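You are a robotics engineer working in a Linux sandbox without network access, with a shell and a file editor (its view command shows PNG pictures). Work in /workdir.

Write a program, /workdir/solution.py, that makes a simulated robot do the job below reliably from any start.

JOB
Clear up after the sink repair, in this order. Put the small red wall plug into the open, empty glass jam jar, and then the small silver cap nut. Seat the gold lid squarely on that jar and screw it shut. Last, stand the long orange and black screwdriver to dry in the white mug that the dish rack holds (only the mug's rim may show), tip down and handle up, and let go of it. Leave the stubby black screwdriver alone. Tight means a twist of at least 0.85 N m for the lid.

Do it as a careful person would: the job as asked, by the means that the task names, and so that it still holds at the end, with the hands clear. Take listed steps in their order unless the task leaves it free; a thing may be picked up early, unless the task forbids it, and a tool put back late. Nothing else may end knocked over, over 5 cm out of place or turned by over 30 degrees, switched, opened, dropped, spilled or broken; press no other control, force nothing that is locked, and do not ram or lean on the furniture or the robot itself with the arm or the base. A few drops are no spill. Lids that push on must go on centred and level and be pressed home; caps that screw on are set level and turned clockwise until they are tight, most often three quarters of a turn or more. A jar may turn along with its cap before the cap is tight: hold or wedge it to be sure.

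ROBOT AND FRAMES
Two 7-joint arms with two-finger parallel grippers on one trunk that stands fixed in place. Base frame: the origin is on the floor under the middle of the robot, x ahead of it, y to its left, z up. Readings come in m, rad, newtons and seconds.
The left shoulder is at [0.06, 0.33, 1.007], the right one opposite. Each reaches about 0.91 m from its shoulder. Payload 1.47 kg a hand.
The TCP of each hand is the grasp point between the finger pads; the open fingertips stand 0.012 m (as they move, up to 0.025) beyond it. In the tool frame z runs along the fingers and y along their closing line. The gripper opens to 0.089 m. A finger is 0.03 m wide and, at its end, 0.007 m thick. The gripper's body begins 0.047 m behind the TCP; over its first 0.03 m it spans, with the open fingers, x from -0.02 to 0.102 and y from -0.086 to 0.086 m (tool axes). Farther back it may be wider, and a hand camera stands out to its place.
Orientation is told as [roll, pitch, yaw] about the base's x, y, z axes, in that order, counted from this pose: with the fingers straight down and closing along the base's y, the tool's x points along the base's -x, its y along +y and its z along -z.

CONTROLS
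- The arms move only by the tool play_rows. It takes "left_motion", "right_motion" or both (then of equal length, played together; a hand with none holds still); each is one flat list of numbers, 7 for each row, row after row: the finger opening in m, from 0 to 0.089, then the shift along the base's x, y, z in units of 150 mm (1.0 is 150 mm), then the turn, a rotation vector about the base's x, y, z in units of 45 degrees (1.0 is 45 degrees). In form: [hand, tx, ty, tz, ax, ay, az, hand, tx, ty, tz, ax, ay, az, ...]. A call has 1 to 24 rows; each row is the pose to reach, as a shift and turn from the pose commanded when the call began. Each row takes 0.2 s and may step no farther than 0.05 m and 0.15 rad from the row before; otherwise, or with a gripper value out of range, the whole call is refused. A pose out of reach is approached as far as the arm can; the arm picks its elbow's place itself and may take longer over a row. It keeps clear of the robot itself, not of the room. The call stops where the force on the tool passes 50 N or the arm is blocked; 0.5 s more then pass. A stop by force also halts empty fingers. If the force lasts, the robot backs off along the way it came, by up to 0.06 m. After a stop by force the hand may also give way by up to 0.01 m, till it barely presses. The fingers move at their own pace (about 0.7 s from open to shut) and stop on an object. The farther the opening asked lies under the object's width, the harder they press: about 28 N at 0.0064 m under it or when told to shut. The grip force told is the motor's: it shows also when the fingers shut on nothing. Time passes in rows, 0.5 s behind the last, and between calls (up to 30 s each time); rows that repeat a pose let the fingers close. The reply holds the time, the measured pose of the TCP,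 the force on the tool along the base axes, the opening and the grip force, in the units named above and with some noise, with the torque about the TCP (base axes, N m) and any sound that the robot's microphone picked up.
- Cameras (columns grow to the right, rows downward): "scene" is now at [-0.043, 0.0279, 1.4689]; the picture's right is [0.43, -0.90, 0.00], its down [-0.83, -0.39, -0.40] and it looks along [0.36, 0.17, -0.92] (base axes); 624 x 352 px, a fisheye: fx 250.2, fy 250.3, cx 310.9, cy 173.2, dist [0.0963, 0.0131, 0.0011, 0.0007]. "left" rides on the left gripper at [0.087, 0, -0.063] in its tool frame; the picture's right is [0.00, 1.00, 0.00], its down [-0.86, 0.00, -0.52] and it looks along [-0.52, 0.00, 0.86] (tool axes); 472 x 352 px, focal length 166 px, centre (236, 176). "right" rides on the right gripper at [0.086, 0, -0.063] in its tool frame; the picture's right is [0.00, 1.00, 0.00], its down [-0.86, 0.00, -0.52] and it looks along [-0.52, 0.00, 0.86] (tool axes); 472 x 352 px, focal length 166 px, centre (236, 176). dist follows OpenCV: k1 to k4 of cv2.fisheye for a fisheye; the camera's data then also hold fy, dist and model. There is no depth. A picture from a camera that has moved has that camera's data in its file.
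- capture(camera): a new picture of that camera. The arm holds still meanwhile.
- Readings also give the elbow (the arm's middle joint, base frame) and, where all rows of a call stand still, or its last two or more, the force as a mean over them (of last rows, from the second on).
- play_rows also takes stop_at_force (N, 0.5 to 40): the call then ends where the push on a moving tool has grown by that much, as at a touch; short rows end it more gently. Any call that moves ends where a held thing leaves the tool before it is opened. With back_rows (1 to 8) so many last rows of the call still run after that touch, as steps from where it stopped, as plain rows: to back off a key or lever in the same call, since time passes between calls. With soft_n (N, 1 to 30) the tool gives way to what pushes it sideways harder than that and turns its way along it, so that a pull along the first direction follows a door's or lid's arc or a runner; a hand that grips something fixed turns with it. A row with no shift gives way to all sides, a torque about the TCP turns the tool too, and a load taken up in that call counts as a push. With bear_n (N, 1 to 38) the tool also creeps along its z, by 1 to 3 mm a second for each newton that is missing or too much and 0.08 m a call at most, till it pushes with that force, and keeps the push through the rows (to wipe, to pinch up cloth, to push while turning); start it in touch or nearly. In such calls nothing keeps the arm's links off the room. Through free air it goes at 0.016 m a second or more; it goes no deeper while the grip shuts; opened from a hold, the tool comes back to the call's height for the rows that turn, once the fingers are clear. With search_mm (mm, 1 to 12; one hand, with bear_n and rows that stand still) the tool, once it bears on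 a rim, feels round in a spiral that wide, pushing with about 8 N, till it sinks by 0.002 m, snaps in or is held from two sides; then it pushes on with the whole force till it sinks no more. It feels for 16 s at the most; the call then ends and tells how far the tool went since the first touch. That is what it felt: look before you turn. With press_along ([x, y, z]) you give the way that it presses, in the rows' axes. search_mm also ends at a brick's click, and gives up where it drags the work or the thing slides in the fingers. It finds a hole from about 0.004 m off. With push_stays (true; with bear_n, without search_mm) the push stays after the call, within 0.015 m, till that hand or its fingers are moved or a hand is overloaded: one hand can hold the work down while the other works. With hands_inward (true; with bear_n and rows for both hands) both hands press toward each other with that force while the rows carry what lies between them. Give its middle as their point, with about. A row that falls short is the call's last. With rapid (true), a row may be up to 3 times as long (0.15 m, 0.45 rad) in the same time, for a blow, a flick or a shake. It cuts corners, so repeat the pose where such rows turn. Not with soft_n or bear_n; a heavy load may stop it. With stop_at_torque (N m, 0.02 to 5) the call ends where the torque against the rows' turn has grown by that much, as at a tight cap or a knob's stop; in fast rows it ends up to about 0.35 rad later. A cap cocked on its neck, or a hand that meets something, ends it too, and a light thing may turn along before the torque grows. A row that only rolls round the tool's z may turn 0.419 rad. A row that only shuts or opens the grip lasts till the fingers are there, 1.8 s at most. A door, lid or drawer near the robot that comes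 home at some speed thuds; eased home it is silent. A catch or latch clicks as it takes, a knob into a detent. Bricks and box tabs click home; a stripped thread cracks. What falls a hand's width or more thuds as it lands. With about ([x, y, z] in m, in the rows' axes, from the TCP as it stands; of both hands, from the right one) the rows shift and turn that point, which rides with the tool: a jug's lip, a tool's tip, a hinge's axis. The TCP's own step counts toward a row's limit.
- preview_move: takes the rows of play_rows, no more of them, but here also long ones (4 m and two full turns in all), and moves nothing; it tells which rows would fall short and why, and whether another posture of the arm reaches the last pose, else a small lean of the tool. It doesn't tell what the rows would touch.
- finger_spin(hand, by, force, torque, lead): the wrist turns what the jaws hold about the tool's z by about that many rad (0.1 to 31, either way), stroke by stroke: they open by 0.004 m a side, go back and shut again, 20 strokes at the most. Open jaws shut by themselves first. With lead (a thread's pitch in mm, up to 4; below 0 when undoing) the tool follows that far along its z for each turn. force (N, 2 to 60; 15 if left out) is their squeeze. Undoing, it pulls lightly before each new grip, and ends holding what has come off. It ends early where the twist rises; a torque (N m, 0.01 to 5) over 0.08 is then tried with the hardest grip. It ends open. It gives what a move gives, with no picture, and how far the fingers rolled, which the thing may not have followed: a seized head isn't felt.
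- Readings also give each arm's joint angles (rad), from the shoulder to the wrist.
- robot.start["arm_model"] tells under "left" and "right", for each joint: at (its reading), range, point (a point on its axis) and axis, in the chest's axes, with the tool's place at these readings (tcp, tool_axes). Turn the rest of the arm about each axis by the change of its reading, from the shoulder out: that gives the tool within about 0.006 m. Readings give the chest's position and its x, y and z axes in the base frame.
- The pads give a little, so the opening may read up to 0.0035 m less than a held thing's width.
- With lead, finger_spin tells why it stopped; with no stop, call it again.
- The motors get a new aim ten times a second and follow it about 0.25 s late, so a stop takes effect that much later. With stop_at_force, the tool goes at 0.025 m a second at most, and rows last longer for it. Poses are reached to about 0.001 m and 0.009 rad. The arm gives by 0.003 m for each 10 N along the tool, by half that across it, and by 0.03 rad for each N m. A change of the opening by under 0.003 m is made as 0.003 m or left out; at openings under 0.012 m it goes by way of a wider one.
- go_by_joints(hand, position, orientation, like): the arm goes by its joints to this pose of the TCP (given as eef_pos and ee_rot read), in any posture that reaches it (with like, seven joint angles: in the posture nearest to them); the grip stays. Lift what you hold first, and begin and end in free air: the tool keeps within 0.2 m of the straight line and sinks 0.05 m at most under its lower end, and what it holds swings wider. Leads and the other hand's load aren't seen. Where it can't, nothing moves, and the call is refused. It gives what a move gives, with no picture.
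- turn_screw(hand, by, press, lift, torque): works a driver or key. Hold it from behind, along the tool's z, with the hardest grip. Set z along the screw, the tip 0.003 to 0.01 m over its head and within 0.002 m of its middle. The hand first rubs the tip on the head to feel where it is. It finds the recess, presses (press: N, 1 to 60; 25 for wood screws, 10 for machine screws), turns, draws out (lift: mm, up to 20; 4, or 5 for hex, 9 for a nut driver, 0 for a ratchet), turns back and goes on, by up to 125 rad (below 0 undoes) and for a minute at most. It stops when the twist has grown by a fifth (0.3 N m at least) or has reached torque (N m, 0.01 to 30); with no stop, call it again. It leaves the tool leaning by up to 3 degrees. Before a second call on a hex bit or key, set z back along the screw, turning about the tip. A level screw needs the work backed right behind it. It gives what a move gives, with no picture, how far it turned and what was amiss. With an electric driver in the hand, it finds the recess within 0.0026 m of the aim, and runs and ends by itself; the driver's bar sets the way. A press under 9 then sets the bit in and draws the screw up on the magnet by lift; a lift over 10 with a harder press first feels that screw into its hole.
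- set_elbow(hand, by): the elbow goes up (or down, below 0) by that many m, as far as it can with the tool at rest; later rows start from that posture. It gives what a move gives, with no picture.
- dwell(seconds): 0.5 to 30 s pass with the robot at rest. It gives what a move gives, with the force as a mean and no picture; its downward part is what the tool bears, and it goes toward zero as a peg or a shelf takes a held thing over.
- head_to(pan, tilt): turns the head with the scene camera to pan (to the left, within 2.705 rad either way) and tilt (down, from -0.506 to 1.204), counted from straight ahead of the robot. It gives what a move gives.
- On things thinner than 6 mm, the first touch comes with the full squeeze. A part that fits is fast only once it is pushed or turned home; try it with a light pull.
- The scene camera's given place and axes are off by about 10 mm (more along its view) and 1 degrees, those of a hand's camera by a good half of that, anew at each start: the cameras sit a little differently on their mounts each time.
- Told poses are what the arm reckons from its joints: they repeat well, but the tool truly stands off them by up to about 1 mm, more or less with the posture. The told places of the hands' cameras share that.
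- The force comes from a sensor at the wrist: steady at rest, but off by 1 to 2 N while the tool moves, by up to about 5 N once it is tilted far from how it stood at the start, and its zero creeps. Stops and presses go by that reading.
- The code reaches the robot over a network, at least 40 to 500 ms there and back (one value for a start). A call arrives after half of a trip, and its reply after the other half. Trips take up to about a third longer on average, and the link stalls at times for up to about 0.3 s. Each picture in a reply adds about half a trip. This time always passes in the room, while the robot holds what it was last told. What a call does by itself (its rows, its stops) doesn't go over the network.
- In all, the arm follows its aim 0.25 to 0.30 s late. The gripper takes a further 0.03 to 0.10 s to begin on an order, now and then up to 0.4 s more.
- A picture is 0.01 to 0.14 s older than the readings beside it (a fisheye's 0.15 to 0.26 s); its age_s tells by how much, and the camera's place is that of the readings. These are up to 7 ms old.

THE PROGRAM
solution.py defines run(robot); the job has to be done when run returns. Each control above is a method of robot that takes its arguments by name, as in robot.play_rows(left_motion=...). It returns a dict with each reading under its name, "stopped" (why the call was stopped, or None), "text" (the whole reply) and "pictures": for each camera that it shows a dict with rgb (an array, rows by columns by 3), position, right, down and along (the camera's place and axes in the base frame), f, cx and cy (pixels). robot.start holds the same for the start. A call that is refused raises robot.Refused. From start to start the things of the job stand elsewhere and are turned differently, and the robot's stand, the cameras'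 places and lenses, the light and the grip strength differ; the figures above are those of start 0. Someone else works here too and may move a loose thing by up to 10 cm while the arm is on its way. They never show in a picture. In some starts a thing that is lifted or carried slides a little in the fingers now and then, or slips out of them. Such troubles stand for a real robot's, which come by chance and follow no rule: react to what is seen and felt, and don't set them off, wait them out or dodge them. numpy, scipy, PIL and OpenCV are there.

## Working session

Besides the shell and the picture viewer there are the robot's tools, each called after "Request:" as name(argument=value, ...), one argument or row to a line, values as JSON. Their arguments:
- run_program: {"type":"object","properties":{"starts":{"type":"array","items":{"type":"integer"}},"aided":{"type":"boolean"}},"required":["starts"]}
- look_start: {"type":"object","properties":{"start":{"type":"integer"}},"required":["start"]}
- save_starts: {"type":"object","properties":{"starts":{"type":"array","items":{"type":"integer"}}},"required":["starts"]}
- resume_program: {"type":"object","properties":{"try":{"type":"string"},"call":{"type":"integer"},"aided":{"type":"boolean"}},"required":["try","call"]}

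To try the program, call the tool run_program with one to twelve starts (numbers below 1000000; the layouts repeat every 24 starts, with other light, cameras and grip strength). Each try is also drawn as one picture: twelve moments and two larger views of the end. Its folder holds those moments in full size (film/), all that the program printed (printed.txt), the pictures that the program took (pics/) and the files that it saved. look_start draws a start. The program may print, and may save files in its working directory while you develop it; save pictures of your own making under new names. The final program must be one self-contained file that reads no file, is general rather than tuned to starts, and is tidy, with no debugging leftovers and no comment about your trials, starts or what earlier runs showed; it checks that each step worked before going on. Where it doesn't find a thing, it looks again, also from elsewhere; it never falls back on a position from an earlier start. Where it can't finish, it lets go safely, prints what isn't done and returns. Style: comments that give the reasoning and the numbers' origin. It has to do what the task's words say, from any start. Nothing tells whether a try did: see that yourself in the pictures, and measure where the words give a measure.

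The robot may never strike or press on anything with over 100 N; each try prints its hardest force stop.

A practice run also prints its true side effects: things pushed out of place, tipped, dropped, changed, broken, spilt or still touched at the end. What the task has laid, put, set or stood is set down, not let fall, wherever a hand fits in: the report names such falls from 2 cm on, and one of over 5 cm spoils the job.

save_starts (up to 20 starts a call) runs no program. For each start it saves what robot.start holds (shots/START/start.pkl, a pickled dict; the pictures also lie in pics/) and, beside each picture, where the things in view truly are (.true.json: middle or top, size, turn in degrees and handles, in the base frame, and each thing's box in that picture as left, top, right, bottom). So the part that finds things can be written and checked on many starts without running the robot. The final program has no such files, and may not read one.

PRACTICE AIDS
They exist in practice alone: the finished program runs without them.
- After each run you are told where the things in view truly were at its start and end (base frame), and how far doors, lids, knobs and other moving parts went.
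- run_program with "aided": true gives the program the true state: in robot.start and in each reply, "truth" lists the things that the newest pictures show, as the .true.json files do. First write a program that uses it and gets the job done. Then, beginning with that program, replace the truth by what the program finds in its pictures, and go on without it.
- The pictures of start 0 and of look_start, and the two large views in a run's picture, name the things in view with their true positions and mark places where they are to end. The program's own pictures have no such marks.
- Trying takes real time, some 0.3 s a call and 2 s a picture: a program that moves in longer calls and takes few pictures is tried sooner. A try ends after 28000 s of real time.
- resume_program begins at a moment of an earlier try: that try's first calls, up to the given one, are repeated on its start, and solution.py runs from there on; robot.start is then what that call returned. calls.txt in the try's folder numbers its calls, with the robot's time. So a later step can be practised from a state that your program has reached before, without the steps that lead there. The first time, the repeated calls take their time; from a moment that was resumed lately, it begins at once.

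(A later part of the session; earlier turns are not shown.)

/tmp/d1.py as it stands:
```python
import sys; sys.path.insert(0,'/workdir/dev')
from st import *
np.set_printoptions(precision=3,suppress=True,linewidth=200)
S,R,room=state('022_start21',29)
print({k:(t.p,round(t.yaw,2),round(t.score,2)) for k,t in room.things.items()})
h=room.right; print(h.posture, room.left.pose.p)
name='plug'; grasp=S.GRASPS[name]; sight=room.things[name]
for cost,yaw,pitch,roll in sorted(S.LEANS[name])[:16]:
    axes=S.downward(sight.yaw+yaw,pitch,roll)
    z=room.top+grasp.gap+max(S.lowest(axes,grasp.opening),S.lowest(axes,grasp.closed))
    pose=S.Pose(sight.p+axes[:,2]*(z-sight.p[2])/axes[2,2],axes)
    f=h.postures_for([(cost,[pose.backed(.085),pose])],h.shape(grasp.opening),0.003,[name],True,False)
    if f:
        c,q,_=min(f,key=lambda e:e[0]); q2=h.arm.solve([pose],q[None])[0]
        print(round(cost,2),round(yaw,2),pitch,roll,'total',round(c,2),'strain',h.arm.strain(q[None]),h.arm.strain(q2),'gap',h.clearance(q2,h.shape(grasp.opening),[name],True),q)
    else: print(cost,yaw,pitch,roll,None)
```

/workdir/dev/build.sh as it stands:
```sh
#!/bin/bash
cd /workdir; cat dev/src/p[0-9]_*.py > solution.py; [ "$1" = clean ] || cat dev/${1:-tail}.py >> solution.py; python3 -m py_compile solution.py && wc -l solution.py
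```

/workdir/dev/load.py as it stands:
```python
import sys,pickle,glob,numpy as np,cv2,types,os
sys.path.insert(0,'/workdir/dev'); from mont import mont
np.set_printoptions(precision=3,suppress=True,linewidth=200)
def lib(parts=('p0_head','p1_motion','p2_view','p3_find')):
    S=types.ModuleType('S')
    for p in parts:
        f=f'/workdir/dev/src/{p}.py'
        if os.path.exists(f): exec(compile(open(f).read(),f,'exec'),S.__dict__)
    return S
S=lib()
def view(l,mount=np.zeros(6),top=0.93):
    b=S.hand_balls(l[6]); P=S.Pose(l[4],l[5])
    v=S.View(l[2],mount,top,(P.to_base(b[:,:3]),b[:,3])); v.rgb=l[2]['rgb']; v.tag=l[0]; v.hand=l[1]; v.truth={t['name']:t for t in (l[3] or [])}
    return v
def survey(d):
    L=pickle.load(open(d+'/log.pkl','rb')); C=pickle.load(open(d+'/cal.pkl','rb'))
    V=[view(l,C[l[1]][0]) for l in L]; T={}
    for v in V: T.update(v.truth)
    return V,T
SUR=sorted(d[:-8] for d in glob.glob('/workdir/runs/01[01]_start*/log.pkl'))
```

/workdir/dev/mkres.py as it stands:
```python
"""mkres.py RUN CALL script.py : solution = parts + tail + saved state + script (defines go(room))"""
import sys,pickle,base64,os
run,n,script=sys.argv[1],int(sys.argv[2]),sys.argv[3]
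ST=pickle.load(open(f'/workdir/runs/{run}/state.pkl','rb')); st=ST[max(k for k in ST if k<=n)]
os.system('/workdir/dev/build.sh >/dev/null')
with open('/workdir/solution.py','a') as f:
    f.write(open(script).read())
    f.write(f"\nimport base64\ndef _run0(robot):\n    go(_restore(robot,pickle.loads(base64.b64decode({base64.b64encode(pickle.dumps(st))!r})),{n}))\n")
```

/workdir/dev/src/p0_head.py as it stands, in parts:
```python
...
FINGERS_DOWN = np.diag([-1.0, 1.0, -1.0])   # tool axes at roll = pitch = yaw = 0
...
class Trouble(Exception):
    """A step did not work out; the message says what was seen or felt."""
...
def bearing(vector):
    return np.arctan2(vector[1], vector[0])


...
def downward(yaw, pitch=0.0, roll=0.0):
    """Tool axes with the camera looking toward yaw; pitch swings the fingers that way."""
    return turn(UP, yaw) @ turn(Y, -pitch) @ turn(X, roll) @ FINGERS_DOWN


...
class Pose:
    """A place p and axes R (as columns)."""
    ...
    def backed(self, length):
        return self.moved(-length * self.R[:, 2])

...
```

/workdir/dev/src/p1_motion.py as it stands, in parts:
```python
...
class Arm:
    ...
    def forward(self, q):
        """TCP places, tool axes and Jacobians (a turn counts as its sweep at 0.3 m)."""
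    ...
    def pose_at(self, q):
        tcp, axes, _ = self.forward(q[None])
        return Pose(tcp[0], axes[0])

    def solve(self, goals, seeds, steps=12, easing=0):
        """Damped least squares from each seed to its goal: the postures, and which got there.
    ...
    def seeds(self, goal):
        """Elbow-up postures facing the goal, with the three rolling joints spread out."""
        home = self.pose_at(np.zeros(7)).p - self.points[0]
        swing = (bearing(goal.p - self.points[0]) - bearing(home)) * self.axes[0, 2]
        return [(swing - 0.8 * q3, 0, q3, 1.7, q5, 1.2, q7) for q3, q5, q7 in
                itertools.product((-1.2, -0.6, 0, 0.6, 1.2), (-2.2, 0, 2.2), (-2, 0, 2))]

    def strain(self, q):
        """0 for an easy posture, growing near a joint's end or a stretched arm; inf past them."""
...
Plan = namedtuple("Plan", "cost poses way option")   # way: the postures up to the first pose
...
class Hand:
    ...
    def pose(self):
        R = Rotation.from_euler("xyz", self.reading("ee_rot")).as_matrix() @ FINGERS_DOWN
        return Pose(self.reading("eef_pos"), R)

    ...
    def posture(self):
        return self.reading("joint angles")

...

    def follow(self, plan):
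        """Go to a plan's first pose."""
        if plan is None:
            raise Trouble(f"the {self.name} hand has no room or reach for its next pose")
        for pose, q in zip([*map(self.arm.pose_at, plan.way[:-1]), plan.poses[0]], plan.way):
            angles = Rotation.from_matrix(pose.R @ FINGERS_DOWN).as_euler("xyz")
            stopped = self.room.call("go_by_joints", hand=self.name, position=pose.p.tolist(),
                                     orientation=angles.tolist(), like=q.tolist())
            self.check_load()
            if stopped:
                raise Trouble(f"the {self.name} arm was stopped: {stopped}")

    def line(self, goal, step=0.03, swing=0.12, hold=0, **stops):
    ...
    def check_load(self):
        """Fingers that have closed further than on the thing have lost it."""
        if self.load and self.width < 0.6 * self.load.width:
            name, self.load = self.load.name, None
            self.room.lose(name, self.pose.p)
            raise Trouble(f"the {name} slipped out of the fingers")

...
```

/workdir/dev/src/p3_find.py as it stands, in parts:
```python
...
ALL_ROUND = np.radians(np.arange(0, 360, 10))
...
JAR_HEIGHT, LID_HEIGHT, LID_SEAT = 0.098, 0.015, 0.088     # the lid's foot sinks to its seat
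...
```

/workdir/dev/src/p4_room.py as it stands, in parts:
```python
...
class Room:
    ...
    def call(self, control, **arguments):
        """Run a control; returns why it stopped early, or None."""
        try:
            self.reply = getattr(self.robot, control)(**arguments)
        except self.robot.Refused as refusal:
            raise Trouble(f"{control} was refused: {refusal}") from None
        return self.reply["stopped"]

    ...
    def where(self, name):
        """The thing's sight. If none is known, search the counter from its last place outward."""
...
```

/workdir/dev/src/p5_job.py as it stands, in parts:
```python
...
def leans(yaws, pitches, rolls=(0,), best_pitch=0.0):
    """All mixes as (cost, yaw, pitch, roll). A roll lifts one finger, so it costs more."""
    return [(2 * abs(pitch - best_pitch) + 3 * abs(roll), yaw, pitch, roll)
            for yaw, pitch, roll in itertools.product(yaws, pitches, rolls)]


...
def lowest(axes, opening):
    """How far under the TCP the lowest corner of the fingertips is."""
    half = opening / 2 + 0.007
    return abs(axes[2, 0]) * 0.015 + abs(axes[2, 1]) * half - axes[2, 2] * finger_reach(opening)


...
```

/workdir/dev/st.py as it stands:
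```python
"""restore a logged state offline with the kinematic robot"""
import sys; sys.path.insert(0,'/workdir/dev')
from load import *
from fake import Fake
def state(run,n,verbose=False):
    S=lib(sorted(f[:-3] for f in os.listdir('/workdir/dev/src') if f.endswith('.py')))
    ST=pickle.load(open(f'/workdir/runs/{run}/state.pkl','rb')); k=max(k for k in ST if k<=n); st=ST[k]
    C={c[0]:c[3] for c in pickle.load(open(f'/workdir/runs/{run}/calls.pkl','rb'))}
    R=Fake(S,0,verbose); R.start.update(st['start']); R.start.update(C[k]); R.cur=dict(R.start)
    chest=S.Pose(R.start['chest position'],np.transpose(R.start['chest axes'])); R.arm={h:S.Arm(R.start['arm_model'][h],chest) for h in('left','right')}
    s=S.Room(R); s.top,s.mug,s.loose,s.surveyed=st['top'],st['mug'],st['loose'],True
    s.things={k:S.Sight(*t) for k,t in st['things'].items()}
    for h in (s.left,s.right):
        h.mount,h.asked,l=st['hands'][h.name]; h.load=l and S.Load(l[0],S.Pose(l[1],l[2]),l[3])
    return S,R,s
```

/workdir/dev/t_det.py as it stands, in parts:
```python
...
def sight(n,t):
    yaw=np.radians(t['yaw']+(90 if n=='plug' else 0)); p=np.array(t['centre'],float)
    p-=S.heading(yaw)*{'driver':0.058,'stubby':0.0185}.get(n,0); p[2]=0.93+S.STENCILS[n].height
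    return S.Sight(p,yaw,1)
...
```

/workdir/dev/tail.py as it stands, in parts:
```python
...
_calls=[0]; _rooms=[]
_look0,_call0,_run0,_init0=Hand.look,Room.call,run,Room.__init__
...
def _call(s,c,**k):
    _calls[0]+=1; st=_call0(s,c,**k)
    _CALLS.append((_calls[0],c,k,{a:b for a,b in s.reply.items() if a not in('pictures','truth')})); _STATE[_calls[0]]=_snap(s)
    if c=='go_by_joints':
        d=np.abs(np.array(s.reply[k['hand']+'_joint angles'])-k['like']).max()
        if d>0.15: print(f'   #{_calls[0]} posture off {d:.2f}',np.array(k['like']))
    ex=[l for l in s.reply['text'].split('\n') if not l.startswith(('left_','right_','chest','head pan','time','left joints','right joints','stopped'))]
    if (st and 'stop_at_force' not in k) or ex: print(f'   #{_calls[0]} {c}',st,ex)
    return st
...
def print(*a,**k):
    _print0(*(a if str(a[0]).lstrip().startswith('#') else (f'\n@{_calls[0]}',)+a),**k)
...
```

```bash
cd /workdir; sed -i 's/state(.022_start21.,29)/state("022_start21",31)/' /tmp/d1.py; python3 /tmp/d1.py
```

```text
{'driver': (array([0.463, 0.139, 0.944]), np.float64(6.22), 0.91), 'stubby': (array([ 0.472, -0.313,  0.945]), np.float64(0.09), 0.84), 'jar': (array([ 0.512, -0.175,  1.01 ]), np.float64(0.0), 0.92), 'lid': (array([ 0.52 , -0.04 ,  0.938]), np.float64(0.0), 0.8), 'plug': (array([0.528, 0.03 , 0.933]), np.float64(2.92), 0.89), 'nut': (array([0.628, 0.07 , 0.935]), np.float64(0.0), 0.8)}
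[ 2.656 -0.82  -1.545  1.566 -0.768  1.403  1.319] [0.33  0.52  1.199]
0.0 0 0 0 None
0.0 3.141592653589793 0 0 None
0.3 0 -0.15 0 None
0.3 0 0.15 0 None
0.3 3.141592653589793 -0.15 0 None
0.3 3.141592653589793 0.15 0 None
0.30000000000000004 0 0 -0.1 None
0.30000000000000004 0 0 0.1 None
0.30000000000000004 3.141592653589793 0 -0.1 None
0.30000000000000004 3.141592653589793 0 0.1 None
0.6 0 -0.3 0 None
0.6 0 0.3 0 None
0.6 3.141592653589793 -0.3 0 None
0.6 3.141592653589793 0.3 0 None
0.6000000000000001 0 -0.15 -0.1 None
0.6000000000000001 0 -0.15 0.1 None
```

```bash
cd /workdir; python3 - <<'E'
import re
s=open('dev/tail.py').read()
s=s.replace("""    _calls[0]+=1; st=_call0(s,c,**k)
""","""    try: st=_call0(s,c,**k)
    except Trouble:
        print(f'   #{_calls[0]} refused',{a:np.round(b,3).tolist() if a!='hand' else b for a,b in k.items() if 'motion' not in a},'from',s.reply.get(k.get('hand','left')+'_joint angles')); raise
    _calls[0]+=1
""")
open('dev/tail.py','w').write(s)
E
cat > /tmp/r1.py <<'E'

def go(room):
    hand=room.left
    def options(hand, jar):
        height = 0.071 + 0.78 * (hand.width + 0.005) + 0.004
        for cost, yaw, pitch, _ in leans(ALL_ROUND[::3], (0, 0.1, -0.1, 0.2, -0.2)):
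            mouth = Pose([*jar.p[:2], room.top + JAR_HEIGHT], downward(yaw, pitch))
            low = mouth.backed(height - JAR_HEIGHT + 0.02 * abs(pitch))
            yield cost, [low.backed(0.1), low.backed(0.06), low]
    plan=hand.plan(options(hand,room.things['jar']),least=0.005,ignore=['jar'],touching=True)
    print('from',hand.posture,hand.pose.p,'cost',plan.cost)
    for q in plan.way: print(q,hand.arm.pose_at(q).p,hand.arm.strain(q[None]))
    try: hand.follow(plan)
    except Trouble as t:
        print(t)
        q0=hand.posture; q1=plan.way[0]
        for f in (0.25,0.5,0.75,0.9,1):
            q=q0+f*(q1-q0)
            try: hand.follow(Plan(0,[hand.arm.pose_at(q)],[q],None)); print(f,'ok',hand.posture-q)
            except Trouble as t: print(f,t)
E
python3 dev/mkres.py 022_start21 120 /tmp/r1.py
```

```text
(no output)
```

Request:
resume_program(
  try="022_start21",
  call=120,
)

```text
start 21: the program ran to its end; ended at 235 s after 6 calls; force stops 0; side effects: hex nut is still touched; picture: runs/023_start21/film.png
truly, at the start (base frame, m): wall plug middle [0.528, 0.03, 0.935], turned -106.0 degrees; empty jam jar middle [0.512, -0.174, 0.979], turned 15.0 degrees; cap nut middle [0.629, 0.072, 0.938], turned 168.0 degrees; cross screwdriver middle [0.52, 0.14, 0.945], turned 0.0 degrees; stubby screwdriver middle [0.49, -0.31, 0.946], turned 0.0 degrees; lid middle [0.52, -0.04, 0.937], turned 0.0 degrees
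truly, at the end (base frame, m): wall plug middle [0.511, -0.182, 0.938], turned -142.0 degrees; empty jam jar middle [0.512, -0.174, 0.979], turned 15.0 degrees; cap nut middle [0.503, -0.159, 1.105], turned -73.0 degrees; cross screwdriver middle [0.52, 0.14, 0.945], turned 0.0 degrees; lid middle [0.52, -0.04, 0.937], turned 0.0 degrees; stubby screwdriver middle [0.49, -0.31, 0.946], turned 0.0 degrees; dip bowl middle [0.705, -0.305, 0.96], turned 0.0 degrees; round table mat middle [0.725, -0.315, 0.931], turned 0.0 degrees; nylon skimmer middle [0.885, -0.216, 1.091], turned -74.0 degrees; steel bowl middle [0.84, -0.02, 1.008], turned 0.0 degrees; nylon ladle middle [0.887, -0.265, 1.114], turned -55.0 degrees; nylon spoon middle [0.899, -0.271, 1.072], turned -54.0 degrees; dish rack middle [0.832, 0.077, 1.025], turned 0.0 degrees; black utensil crock middle [0.922, -0.225, 1.03], turned 0.0 degrees; nylon spatula middle [0.924, -0.28, 1.084], turned -57.0 degrees; mug middle [0.787, 0.164, 1.005], turned 100.0 degrees
truly, parts that move: glass wall cupboard flap turns from 0 (shut) to 85 (open) degrees: 0 at the start, 0 to 0 on the way, 0 at the end; sink tap spout turns from 0 (shut) to 60 (open) degrees: 0 at the start, 0 to 0 on the way, 0 at the end
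```

```bash
cd /workdir; cat runs/023_start21/out.txt; cat >> /tmp/d1.py <<'E'
print()
for hand in room.hands:
  for yaw in (0,np.pi):
    axes=S.downward(sight.yaw+yaw,0,0)
    pose=S.Pose([*sight.p[:2],0.956],axes)
    for goal in (pose.backed(.085),pose):
        q,good=hand.arm.solve([goal]*45,hand.arm.seeds(goal),easing=35)
        st=hand.arm.strain(q); k=np.argsort(np.where(good,st,1e9))[:2]
        print(hand.name,yaw,good.sum(),st[k],q[k[0]], 'q4 max', q[good][:,3].max() if good.any() else None)
E
python3 /tmp/d1.py | tail -8
```

```text
@120 from [-0.084  0.438  0.728  1.393 -0.382  1.299 -2.484] [0.612 0.071 1.042] cost 1.8441301895225455

@120 [ 0.602  0.643  0.461  0.78  -0.252  1.564 -0.118] [ 0.502 -0.157  1.125] [1.243]
   #120 refused {'hand': 'left', 'position': [0.502, -0.157, 1.125], 'orientation': [0.0, 0.2, 2.094], 'like': [0.602, 0.643, 0.461, 0.78, -0.252, 1.564, -0.118]} from [-0.084, 0.438, 0.728, 1.393, -0.382, 1.299, -2.484]

@120 go_by_joints was refused: it found no way there; nothing moved

@121 0.25 ok [-0.001 -0.002 -0.005  0.003  0.003 -0.004 -0.002]

@122 0.5 ok [ 0.005 -0.005 -0.01   0.002  0.006 -0.003 -0.005]

@123 0.75 ok [ 0.012  0.003 -0.017 -0.011  0.005  0.006 -0.006]

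@124 0.9 ok [ 0.009  0.002 -0.017 -0.007  0.01   0.001 -0.008]

@125 1 ok [ 0.012  0.006 -0.019 -0.014  0.009  0.007 -0.004]

@125 cpu 1
left 0 4 [inf inf] [-2.633 -1.362 -0.235  0.486  0.301  4.062 -2.698] q4 max 1.478710644819865
left 0 4 [inf inf] [-2.618 -1.35  -0.482  0.252  0.527  4.287 -2.698] q4 max 1.6886836079202805
left 3.141592653589793 3 [inf inf] [-2.427 -1.184  1.075  0.346 -1.225  4.243  0.125] q4 max 1.4846857714844306
left 3.141592653589793 3 [inf inf] [-2.542 -1.351  0.32   0.238 -0.349  4.281  0.284] q4 max 1.6937056615093253
right 0 4 [inf inf] [-2.32  -1.179  1.201  0.373 -1.361  4.294 -2.504] q4 max 1.282230402472595
right 0 4 [inf inf] [-2.293 -1.484  0.707  0.618 -0.844  4.227 -2.542] q4 max 1.5129169114715637
right 3.141592653589793 3 [inf inf] [-2.866 -1.216 -1.296  0.838  1.625  4.362  1.392] q4 max 1.2811392512493944
right 3.141592653589793 4 [inf inf] [-2.586 -1.324 -0.878  0.275  0.954  4.36   1.037] q4 max 1.5113996804761896
```

```bash
cd /workdir; cat >> /tmp/d1.py <<'E'
print(R.start['chest position'],R.start['chest axes'],[h.shoulder for h in room.hands])
hand=room.right
for yaw in (2.92,2.7,2.5,2.0,1.0,0,-0.22):
  for roll in (0,0.1,0.2):
    goal=S.Pose([0.528,0.03,1.04],S.downward(yaw,0,roll))
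    q,good=hand.arm.solve([goal]*45,hand.arm.seeds(goal),easing=35)
    st=hand.arm.strain(q); k=np.argsort(np.where(good,st,1e9))[:2]
    tcp,RR,_=hand.arm.forward(q)
    print(yaw,roll,good.sum(),st[k],q[k[0]],np.median(np.linalg.norm(tcp-goal.p,axis=1)))
print(q)
E
python3 /tmp/d1.py | tail -68
```

```text
right 3.141592653589793 4 [inf inf] [-2.586 -1.324 -0.878  0.275  0.954  4.36   1.037] q4 max 1.5113996804761896
[0.0, 0.0, 1.0072] [[1.0, 0.0, 0.0], [0.0, 1.0, 0.0001], [0.0, -0.0001, 1.0]] [array([0.06 , 0.33 , 1.007]), array([ 0.06 , -0.33 ,  1.007])]
2.92 0 4 [inf inf] [-2.32  -1.181  1.205  0.376 -1.366  4.296 -2.507] 0.06281694771584015
2.92 0.1 5 [inf inf] [-2.296 -1.19   1.141  0.359 -1.378  4.249 -2.507] 0.07630016867205043
2.92 0.2 8 [inf inf] [-2.272 -1.201  1.084  0.346 -1.398  4.205 -2.515] 0.08934002789376583
2.7 0 4 [inf inf] [-2.325 -1.177  1.184  0.357 -1.336  4.295 -2.274] 0.06351454911031125
2.7 0.1 6 [inf inf] [-2.306 -1.182  1.165  0.343 -1.378  4.242 -2.277] 0.07819799044623997
2.7 0.2 7 [inf inf] [-2.287 -1.19   1.135  0.333 -1.409  4.189 -2.286] 0.09320283955599824
2.5 0 4 [inf inf] [-2.328 -1.175  1.172  0.346 -1.321  4.294 -2.067] 0.06158365425319057
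2.5 0.1 5 [inf inf] [-2.315 -1.177  1.187  0.336 -1.377  4.238 -2.071] 0.07934556005240452
2.5 0.2 6 [inf inf] [-2.301 -1.182  1.18   0.328 -1.412  4.177 -2.079] 0.09618879176432579
2.0 0 3 [inf inf] [-2.112 -1.226  1.274  0.828 -1.604  4.34  -1.854] 0.0631704340602417
2.0 0.1 3 [inf inf] [-2.32  -1.184  1.301  0.398 -1.464  4.238 -1.612] 0.08027536270126134
2.0 0.2 3 [inf inf] [-2.329 -1.179  1.302  0.365 -1.437  4.168 -1.588] 0.09608496361491546
1.0 0 3 [inf inf] [-2.181 -1.255  1.075  0.668 -1.349  4.246 -0.743] 0.0632094050251787
1.0 0.1 4 [inf inf] [-2.211 -1.213  1.223  0.65  -1.403  4.237 -0.734] 0.06845973125859103
1.0 0.2 5 [inf inf] [-2.259 -1.175  1.38   0.621 -1.449  4.227 -0.714] 0.07388651582526062
0 0 5 [inf inf] [-2.12  -1.239  1.234  0.813 -1.563  4.312  0.155] 0.0625635970273889
0 0.1 4 [inf inf] [-2.858 -1.26  -1.131  0.778  1.512  4.334  1.128] 0.051675461329970016
0 0.2 4 [inf inf] [-2.415 -1.17   1.113  0.305 -1.049  4.347  0.477] 0.04250038655225433
-0.22 0 3 [inf inf] [-2.857 -1.223 -1.272  0.817  1.603  4.332  1.38 ] 0.06356960344667667
-0.22 0.1 4 [inf inf] [-2.766 -1.289 -0.905  0.622  1.194  4.268  1.228] 0.0499082718499985
-0.22 0.2 4 [inf inf] [-2.705 -1.341 -0.606  0.576  0.892  4.258  1.145] 0.036701960407583556
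[[-2.705 -1.341 -0.606  0.576  0.892  4.258  1.145]
 [-2.278 -1.332  0.853  0.683 -0.913  4.226  0.556]
 [-2.29  -1.267  0.987  0.594 -1.039  4.284  0.566]
 [-2.235 -1.316  0.979  0.746 -1.072  4.254  0.493]
 [-2.317 -1.228  1.068  0.517 -1.099  4.324  0.589]
 [-2.831 -1.335 -0.912  0.775  1.29   4.324  1.309]
 [-2.523 -1.113  1.472  0.108 -1.355  4.464  0.773]
 [-2.572 -1.226 -0.221  0.245  0.39   4.315  0.945]
 [-2.563 -1.116 -1.18   0.107  1.354  4.467  0.973]
 [-2.761 -1.395 -0.675  0.74   1.008  4.239  1.237]
 [-2.435 -1.177  0.896  0.256 -0.839  4.356  0.736]
 [-2.302 -1.198  1.205  0.531 -1.247  4.355  0.565]
 [-2.252 -1.331  0.914  0.729 -0.993  4.235  0.518]
 [-2.384 -1.35   0.559  0.553 -0.535  4.199  0.702]
 [-2.714 -1.302 -0.713  0.534  1.003  4.298  1.15 ]
 [-2.278 -1.256  1.04   0.609 -1.101  4.296  0.548]
 [-2.76  -1.413 -0.675  0.773  1.01   4.231  1.248]
 [-2.729 -1.299 -0.762  0.552  1.063  4.306  1.168]
 [-2.295 -1.833  0.274  1.535  2.819 -3.64  -2.468]
 [-2.377 -1.172  1.24   0.384 -1.233  4.378  0.64 ]
 [-2.23  -1.321  0.989  0.764 -1.085  4.254  0.483]
 [-2.259 -1.247  1.095  0.639 -1.172  4.307  0.522]
 [-2.327 -1.404  0.629  0.709 -0.648  4.159  0.626]
 [-2.607 -1.456 -0.214  0.684  0.432  4.134  1.041]
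 [-2.4   -1.186  1.034  0.334 -1.004  4.354  0.687]
 [-2.659 -1.397 -0.397  0.614  0.651  4.194  1.096]
 [-2.615 -1.176 -0.688  0.215  0.894  4.379  1.001]
 [-2.295 -1.833  0.274  1.535  2.819 -3.64  -2.468]
 [-2.282 -1.301  0.91   0.642 -0.967  4.252  0.559]
 [-2.477 -1.127  1.075  0.15  -0.989  4.413  0.766]
 [-2.526 -1.117  1.514  0.108 -1.395  4.465  0.773]
 [-2.327 -1.316  0.781  0.584 -0.803  4.234  0.621]
 [-2.622 -1.38  -0.299  0.553  0.522  4.198  1.042]
 [-2.457 -1.143  1.03   0.193 -0.957  4.392  0.751]
 [-2.686 -1.432 -0.447  0.705  0.726  4.178  1.146]
 [-2.736 -1.269 -0.86   0.529  1.164  4.338  1.172]
 [-2.295 -1.833  0.274  1.535  2.819 -3.64  -2.468]
 [-2.449 -1.146  1.067  0.212 -1.     4.39   0.74 ]
 [-2.397 -1.211  0.947  0.364 -0.92   4.332  0.685]
 [-2.713 -1.858 -0.14   1.517 -2.57   2.592 -1.924]
 [-2.31  -1.22   1.109  0.525 -1.146  4.332  0.579]
 [-2.7   -1.307 -0.663  0.52   0.942  4.289  1.134]
 [-2.495 -1.113  1.164  0.119 -1.065  4.436  0.773]
 [-2.622 -1.244 -0.517  0.324  0.73   4.319  1.021]
 [-2.645 -1.24  -0.657  0.352  0.891  4.333  1.053]]
```

```bash
cd /workdir; cat > /tmp/d2.py <<'E'
import sys; sys.path.insert(0,'/workdir/dev')
from st import *
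np.set_printoptions(precision=3,suppress=True,linewidth=200)
for run in ('022_start21','021_start0','022_start4'):
    S,R,room=state(run,31)
    for h in room.hands:
        a=h.arm; print(run,h.name,'at',a.at,'home',a.pose_at(np.zeros(7)).p-a.points[0],'ax0',a.axes[0],'low',a.low,'high',a.high)
        goal=S.Pose([0.528,0.03,1.04],S.downward(0))
        sd=np.array(a.seeds(goal)); print(sd[22],a.pose_at(sd[22]).p)
E
python3 /tmp/d2.py
```

```text
022_start21 left at [ 0.712 -0.327 -0.137  1.63  -0.045  1.837 -2.572] home [-0.101 -0.     0.882] ax0 [ 0.  0. -1.] low [-3.054 -2.025 -3.054 -0.052 -3.054 -1.658 -3.054] high [3.054 2.059 3.054 3.159 3.054 3.107 3.054]
[-2.571  0.     0.     1.7    0.     1.2    0.   ] [-0.39   0.619  1.111]
022_start21 right at [ 1.173 -0.38  -0.451  1.628 -0.169  1.854 -2.439] home [-0.101 -0.     0.882] ax0 [ 0. -0.  1.] low [-3.054 -2.025 -3.054 -0.052 -3.054 -1.658 -3.054] high [3.054 2.059 3.054 3.159 3.054 3.107 3.054]
[3.795 0.    0.    1.7   0.    1.2   0.   ] [-0.365 -0.655  1.111]
021_start0 left at [ 0.726 -0.342 -0.151  1.641 -0.051  1.839 -2.573] home [-0.101  0.     0.882] ax0 [-0. -0. -1.] low [-3.054 -2.025 -3.054 -0.052 -3.054 -1.658 -3.054] high [3.054 2.059 3.054 3.159 3.054 3.107 3.054]
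[3.711 0.    0.    1.7   0.    1.2   0.   ] [-0.391  0.618  1.111]
021_start0 right at [ 0.694 -0.289  0.018  1.4    0.01   2.031 -2.425] home [-0.101  0.     0.882] ax0 [0. 0. 1.] low [-3.054 -2.025 -3.054 -0.052 -3.054 -1.658 -3.054] high [3.054 2.059 3.054 3.159 3.054 3.107 3.054]
[-2.485  0.     0.     1.7    0.     1.2    0.   ] [-0.363 -0.657  1.111]
022_start4 left at [ 0.912 -0.234 -0.257  1.539 -0.062  1.829 -2.496] home [-0.101  0.     0.882] ax0 [ 0.  0. -1.] low [-3.054 -2.025 -3.054 -0.052 -3.054 -1.658 -3.054] high [3.054 2.059 3.054 3.159 3.054 3.107 3.054]
[3.711 0.    0.    1.7   0.    1.2   0.   ] [-0.391  0.618  1.111]
022_start4 right at [ 0.873 -0.358 -0.127  1.352 -0.054  2.144 -2.416] home [-0.101 -0.     0.882] ax0 [0. 0. 1.] low [-3.054 -2.025 -3.054 -0.052 -3.054 -1.658 -3.054] high [3.054 2.059 3.054 3.159 3.054 3.107 3.054]
[3.797 0.    0.    1.7   0.    1.2   0.   ] [-0.364 -0.656  1.111]
```

```bash
cd /workdir; python3 - <<'E'
s=open('dev/src/p0_head.py').read()
s=s.replace("""        home = self.pose_at(np.zeros(7)).p - self.points[0]
        swing = (bearing(goal.p - self.points[0]) - bearing(home)) * self.axes[0, 2]
        return [(swing - 0.8 * q3, 0, q3, 1.7, q5, 1.2, q7) for q3, q5, q7 in
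                itertools.product((-1.2, -0.6, 0, 0.6, 1.2), (-2.2, 0, 2.2), (-2, 0, 2))]
""","""        swing = bearing(goal.p - self.points[0]) * self.axes[0, 2]     # at 0 it faces ahead
        return [(swing - q3, 0, q3, 1.7, q5, 1.2, q7) for q3, q5, q7 in
                itertools.product((-0.9, 0, 0.9), (-2.2, 0, 2.2), (-2, 0, 2))]
""")
open('dev/src/p0_head.py','w').write(s)
s=open('dev/src/p1_motion.py').read()
s=s.replace("""    def follow(self, plan):
        \"\"\"Go to a plan's first pose.\"\"\"
        if plan is None:
            raise Trouble(f"the {self.name} hand has no room or reach for its next pose")
        for pose, q in zip([*map(self.arm.pose_at, plan.way[:-1]), plan.poses[0]], plan.way):
            angles = Rotation.from_matrix(pose.R @ FINGERS_DOWN).as_euler("xyz")
            stopped = self.room.call("go_by_joints", hand=self.name, position=pose.p.tolist(),
                                     orientation=angles.tolist(), like=q.tolist())
            self.check_load()
            if stopped:
                raise Trouble(f"the {self.name} arm was stopped: {stopped}")
""","""    def swing_to(self, q, halvings=3):
        \"\"\"Go straight to a posture. A way that the robot refuses whole is taken in halves.\"\"\"
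        pose = self.arm.pose_at(q)
        angles = Rotation.from_matrix(pose.R @ FINGERS_DOWN).as_euler("xyz")
        try:
            stopped = self.room.call("go_by_joints", hand=self.name, position=pose.p.tolist(),
                                     orientation=angles.tolist(), like=q.tolist())
        except Trouble:
            if not halvings:
                raise
            for part in ((self.posture + q) / 2, q):
                self.swing_to(part, halvings - 1)
            return
        self.check_load()
        if stopped:
            raise Trouble(f"the {self.name} arm was stopped: {stopped}")

    def follow(self, plan):
        \"\"\"Go to a plan's first pose.\"\"\"
        if plan is None:
            raise Trouble(f"the {self.name} hand has no room or reach for its next pose")
        for q in plan.way:
            self.swing_to(q)
""")
open('dev/src/p1_motion.py','w').write(s)
E
cat > /tmp/d3.py <<'E'
import sys; sys.path.insert(0,'/workdir/dev')
from st import *
np.set_printoptions(precision=3,suppress=True,linewidth=200)
S,R,room=state('022_start21',31)
for h in room.hands:
    a=h.arm
    for goal in (S.Pose([0.528,0.03,1.04],S.downward(0)),S.Pose([0.33,0.52*h.side,1.2],S.downward(2))):
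        sd=np.array(a.seeds(goal)); print(sd[4],a.pose_at(sd[4]).p,sd[13],a.pose_at(sd[13]).p)
        q,good=a.solve([goal]*len(sd),sd,easing=35); st=a.strain(q); print(good.sum(),np.sort(st[good])); print(q[np.argmin(np.where(good,st,9e9))])
E
python3 /tmp/d3.py; cat dev/planall.sh; time dev/planall.sh
```

```text
[-1.611  0.    -1.2    1.7    0.     1.2    0.   ] [-0.446  0.504  1.111] [-2.091  0.    -0.6    1.7    0.     1.2    0.   ] [-0.422  0.563  1.111]
5 [inf inf inf inf inf]
[-2.342 -1.195  1.231  0.53  -1.46   4.262  0.229]
[-2.794  0.    -1.2    1.7    0.     1.2    0.   ] [-0.292 -0.073  1.111] [-3.274  0.    -0.6    1.7    0.     1.2    0.   ] [-0.338 -0.028  1.111]
45 [0.267 0.27  0.271 0.272 0.272 0.272 0.272   inf   inf   inf   inf   inf   inf   inf   inf   inf   inf   inf   inf   inf   inf   inf   inf   inf   inf   inf   inf   inf   inf   inf   inf   inf   inf
   inf   inf   inf   inf   inf   inf   inf   inf   inf   inf   inf   inf]
[ 1.694 -1.297 -0.467  1.579 -1.002  2.601 -0.513]
[ 4.755  0.    -1.2    1.7    0.     1.2    0.   ] [-0.43  -0.545  1.111] [ 4.275  0.    -0.6    1.7    0.     1.2    0.   ] [-0.401 -0.602  1.111]
5 [inf inf inf inf inf]
[-2.12  -1.239  1.234  0.813 -1.563  4.312  0.155]
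[ 3.486  0.    -1.2    1.7    0.     1.2    0.   ] [-0.291  0.074  1.112] [ 3.006  0.    -0.6    1.7    0.     1.2    0.   ] [-0.337  0.029  1.112]
45 [0.272 0.272 0.272 0.272 0.272 0.272 0.272 0.272 0.272   inf   inf   inf   inf   inf   inf   inf   inf   inf   inf   inf   inf   inf   inf   inf   inf   inf   inf   inf   inf   inf   inf   inf   inf
   inf   inf   inf   inf   inf   inf   inf   inf   inf   inf   inf   inf]
[ 1.643 -1.273 -0.499  1.588 -0.979  2.558  1.733]
#!/bin/bash
cd /workdir; export OMP_NUM_THREADS=1 OPENBLAS_NUM_THREADS=1
python3 dev/t_plan.py h0 > /tmp/a.txt 2>&1 & python3 dev/t_plan.py h1 > /tmp/b.txt 2>&1; wait; cat /tmp/a.txt /tmp/b.txt | sort -n
0 [0.74 0.2 ] plug 0.6 | nut 0.4 | seat 0.2 | screw 1.6 | driver 1.7 calls 99 cpu 8
1 [0.78 0.15] plug 0.4 | nut 1.9 | seat 0.2+ | screw 1.6 | driver 1.3+ calls 100 cpu 8
2 [0.84 0.1 ] plug 1.3 | nut 0.5 | seat 0.2+ | screw 1.4 | driver 1.5+ calls 100 cpu 8
3 [0.84 0.15] plug 0.5 | nut 1.1 | seat 0.4 | screw 1.4 | driver 1.8++ calls 100 cpu 8
4 [0.84 0.15] plug 0.5+ | nut 1.1 | seat 0.3+ | screw 1.6 | LAY | driver 1.9+ calls 117 cpu 12
5 [0.78 0.15] plug 0.9 | nut 1.9 | seat 0.4 | screw 1.4 | driver 1.6 calls 98 cpu 9
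6 [0.74 0.1 ] plug 0.4 | nut 0.4 | seat 0.2 | screw 1.4 | driver 1.2+ calls 101 cpu 8
7 [0.84 0.1 ] plug 0.4 | nut 0.4 | seat 0.2+ | screw 1.6 | driver 2.5+ calls 101 cpu 8
8 [0.84 0.1 ] plug 0.5 | nut 1.0 | seat 0.2 | screw 1.4 | driver 1.5+ calls 99 cpu 9
9 [0.78 0.15] plug 0.5 | nut 0.5 | seat 0.2+ | screw 1.4 | driver 1.3 calls 99 cpu 9
10 [0.78 0.15] plug 1.2 | nut 0.8 | seat 0.4 | screw 1.4 | driver 1.1 calls 98 cpu 8
11 [0.78 0.15] plug 2.1 | nut 0.4 | seat 0.2+ | screw 1.4 | driver 1.3 calls 102 cpu 9
12 [0.74 0.15] plug 1.4+ | nut 0.3 | seat 0.2 | screw 1.4 | driver 1.2 calls 98 cpu 7
13 [0.78 0.15] plug 0.4 | nut 0.4 | seat 0.2+ | screw 1.5 | LAY | driver 1.7+ calls 114 cpu 9
14 [0.78 0.15] plug 0.6 | nut 0.5 | seat 0.3 | screw 1.4 | driver 2.0++ calls 99 cpu 8
15 [0.84 0.1 ] plug FAIL(fetch:154 neither hand has room to take th) | nut 0.5 | seat 0.2 | screw 1.4 | driver 1.8 calls 88 cpu 7
16 [0.78 0.15] plug 0.8 | nut 0.4 | seat 0.2+ | screw 1.4 | driver 1.3 calls 98 cpu 8
17 [0.78 0.15] plug 0.5 | nut 0.9 | seat 0.2 | screw 1.4 | driver 1.3 calls 98 cpu 8
18 [0.74 0.1 ] plug 0.5 | nut 0.4 | seat 0.1 | screw 1.4 | driver 2.6+ calls 100 cpu 7
19 [0.74 0.15] plug 1.6+ | nut 0.7 | seat 0.6+ | screw 1.5 | driver 1.6 calls 99 cpu 7
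20 [0.78 0.2 ] plug 0.5 | nut 0.4 | seat 0.2+ | screw 1.0 | driver FAIL(look_at_mug:418 the left hand has no room or rea) calls 82 cpu 5
21 [0.78 0.15] plug 0.9 | nut 1.7 | seat 0.5 | screw 1.4 | driver 1.3 calls 101 cpu 9
22 [0.78 0.15] plug 1.3 | nut 0.4 | seat 0.2+ | screw 1.5 | driver 1.3+ calls 102 cpu 8
23 [0.78 0.15] plug 0.4 | nut 0.4 | seat 0.2+ | screw 1.1 | driver 2.5+ calls 102 cpu 8
real	1m41.933s
user	3m12.430s
sys	0m4.858s
```

```bash
cd /workdir; cat > dev/ed.py <<'E'
import glob
def rep(old,new):
    hits=[f for f in sorted(glob.glob('/workdir/dev/src/p*.py')) if old in open(f).read()]
    assert len(hits)==1,(hits,old)
    s=open(hits[0]).read(); assert s.count(old)==1,(s.count(old),old)
    open(hits[0],'w').write(s.replace(old,new))
E
python3 - <<'E'
import sys; sys.path.insert(0,'dev')
from ed import rep
rep("""        home = self.pose_at(np.zeros(7)).p - self.points[0]
        swing = (bearing(goal.p - self.points[0]) - bearing(home)) * self.axes[0, 2]
        return [(swing - 0.8 * q3, 0, q3, 1.7, q5, 1.2, q7) for q3, q5, q7 in
                itertools.product((-1.2, -0.6, 0, 0.6, 1.2), (-2.2, 0, 2.2), (-2, 0, 2))]
""","""        swing = bearing(goal.p - self.points[0]) * self.axes[0, 2]     # at 0 it faces ahead
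        return [(swing - q3, 0, q3, 1.7, q5, 1.2, q7) for q3, q5, q7 in
                itertools.product((-0.9, 0, 0.9), (-2.2, 0, 2.2), (-2, 0, 2))]
""")
rep("""            z = room.top + grasp.gap + max(lowest(axes, grasp.opening), lowest(axes, grasp.closed))
""","""            z = room.top + max(grasp.gap + lowest(axes, grasp.closed),
                               0.0003 + lowest(axes, grasp.opening))
""")
E
grep -c swing_to dev/src/p1_motion.py; python3 /tmp/d3.py; time dev/planall.sh
```

```text
3
[ 1.47  0.   -0.9   1.7   0.    1.2   0.  ] [0.51  0.041 1.111] [0.57 0.   0.   1.7  0.   1.2  0.  ] [0.51  0.041 1.111]
24 [0.002 0.016 0.033 0.044 0.05  0.058 0.059 0.065 0.067 0.068 0.073 0.077 0.09  0.142 0.249 0.498 0.594 0.666 0.694   inf   inf   inf   inf   inf]
[ 0.576  0.27  -0.007  1.491  0.002  1.38  -2.573]
[ 0.287  0.    -0.9    1.7    0.     1.2    0.   ] [0.497 0.638 1.111] [-0.613  0.     0.     1.7    0.     1.2    0.   ] [0.497 0.638 1.111]
27 [0.    0.008 0.013 0.027 0.028 0.037 0.092 0.093 0.101 0.125 0.133 0.142 0.147 0.158 0.195 0.215 0.223 0.243   inf   inf   inf   inf   inf   inf   inf   inf   inf]
[-0.615 -0.394  0.001  1.749  0.001  1.786 -1.755]
[ 1.556  0.    -0.9    1.7    0.     1.2    0.   ] [ 0.484 -0.004  1.112] [0.656 0.    0.    1.7   0.    1.2   0.   ] [ 0.484 -0.004  1.112]
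24 [0.205 0.211 0.214 0.247 0.265 0.288 0.304 0.305 0.321 0.325 0.327 0.335 0.348 0.443 0.468 0.629 0.73  0.775 0.821   inf   inf   inf   inf   inf]
[ 0.656  0.409  0.001  1.294 -0.     1.439 -2.486]
[ 0.287  0.    -0.9    1.7    0.     1.2    0.   ] [ 0.497 -0.638  1.111] [-0.613  0.     0.     1.7    0.     1.2    0.   ] [ 0.497 -0.638  1.111]
27 [0.002 0.003 0.021 0.025 0.038 0.042 0.054 0.076 0.103 0.108 0.129 0.143 0.154 0.184 0.212 0.218 0.243   inf   inf   inf   inf   inf   inf   inf   inf   inf   inf]
[-0.603 -0.394 -0.007  1.749 -0.003  1.786  0.532]
0 [0.74 0.2 ] plug 0.3 | nut 0.3 | seat 0.2 | screw 1.4 | driver 1.0 calls 100 cpu 14
1 [0.78 0.15] plug 0.4 | nut 1.9 | seat 0.2+ | screw 1.4 | driver 1.2 calls 100 cpu 13
2 [0.84 0.1 ] plug 0.9 | nut 0.4 | seat 0.2+ | screw 1.4 | driver 1.5+ calls 102 cpu 14
3 [0.84 0.15] plug 0.3 | nut 1.0 | seat 0.3+ | screw 1.4 | driver 1.8+ calls 102 cpu 11
4 [0.84 0.15] plug 0.5+ | nut 1.1 | seat 0.3+ | screw 1.4 | LAY | driver 1.6+ calls 114 cpu 15
5 [0.78 0.15] plug 0.6 | nut 1.9 | seat 0.2+ | screw 1.4 | driver 1.2 calls 102 cpu 14
6 [0.74 0.1 ] plug 0.4 | nut 0.3 | seat 0.2+ | screw 1.4 | driver 1.2+ calls 103 cpu 14
7 [0.84 0.1 ] plug 0.4 | nut 0.4 | seat 0.2+ | screw 1.4 | driver 1.6 calls 101 cpu 14
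8 [0.84 0.1 ] plug 0.4 | nut 1.0 | seat 0.2+ | screw 1.4 | driver 1.5+ calls 101 cpu 14
9 [0.78 0.15] plug 0.4 | nut 0.4 | seat 0.2+ | screw 1.3 | driver 1.1 calls 105 cpu 15
10 [0.78 0.15] plug 1.2 | nut 0.8 | seat 0.2+ | screw 1.0 | driver 1.1 calls 105 cpu 17
11 [0.78 0.15] plug 1.8 | nut 0.4 | seat 0.2 | screw 1.3 | driver 1.2 calls 101 cpu 15
12 [0.74 0.15] plug 1.3+ | nut 0.3 | seat 0.1+ | screw 1.4 | driver 1.0 calls 101 cpu 14
13 [0.78 0.15] plug 0.4 | nut 0.4 | seat 0.2++ | screw 1.4 | LAY | driver 1.3++ calls 117 cpu 16
14 [0.78 0.15] plug 0.4 | nut 0.4 | seat 0.2+ | screw 1.4 | driver 2.0+ calls 104 cpu 12
15 [0.84 0.1 ] plug FAIL(fetch:155 neither hand has room to take th) | nut 0.5 | seat 0.2+ | screw 1.3 | driver 1.6 calls 88 cpu 13
16 [0.78 0.15] plug 0.7 | nut 0.4 | seat 0.2+ | screw 1.3 | driver 1.1 calls 101 cpu 15
17 [0.78 0.15] plug 0.4 | nut 0.7 | seat 0.1+ | screw 0.9 | driver 1.1 calls 102 cpu 16
18 [0.74 0.1 ] plug 0.4 | nut 0.3 | seat 0.2+ | screw 1.4 | driver 2.2+ calls 102 cpu 10
19 [0.74 0.15] plug 1.6+ | nut 0.5 | seat 0.4+ | screw 1.4 | driver 1.1 calls 101 cpu 12
20 [0.78 0.2 ] plug 0.3 | nut 0.3 | seat 0.1+ | screw 1.4 | driver 1.3+ calls 101 cpu 7
21 [0.78 0.15] plug 0.7 | nut 1.6 | seat 0.2+ | screw 1.4 | driver 1.1 calls 101 cpu 10
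22 [0.78 0.15] plug 1.3 | nut 0.4 | seat 0.1+ | screw 1.4 | driver 1.3+ calls 100 cpu 11
23 [0.78 0.15] plug 0.3 | nut 0.4 | seat 0.1+ | screw 1.4 | driver 2.4++ calls 102 cpu 10
real	2m43.741s
user	5m0.408s
sys	0m17.797s
```

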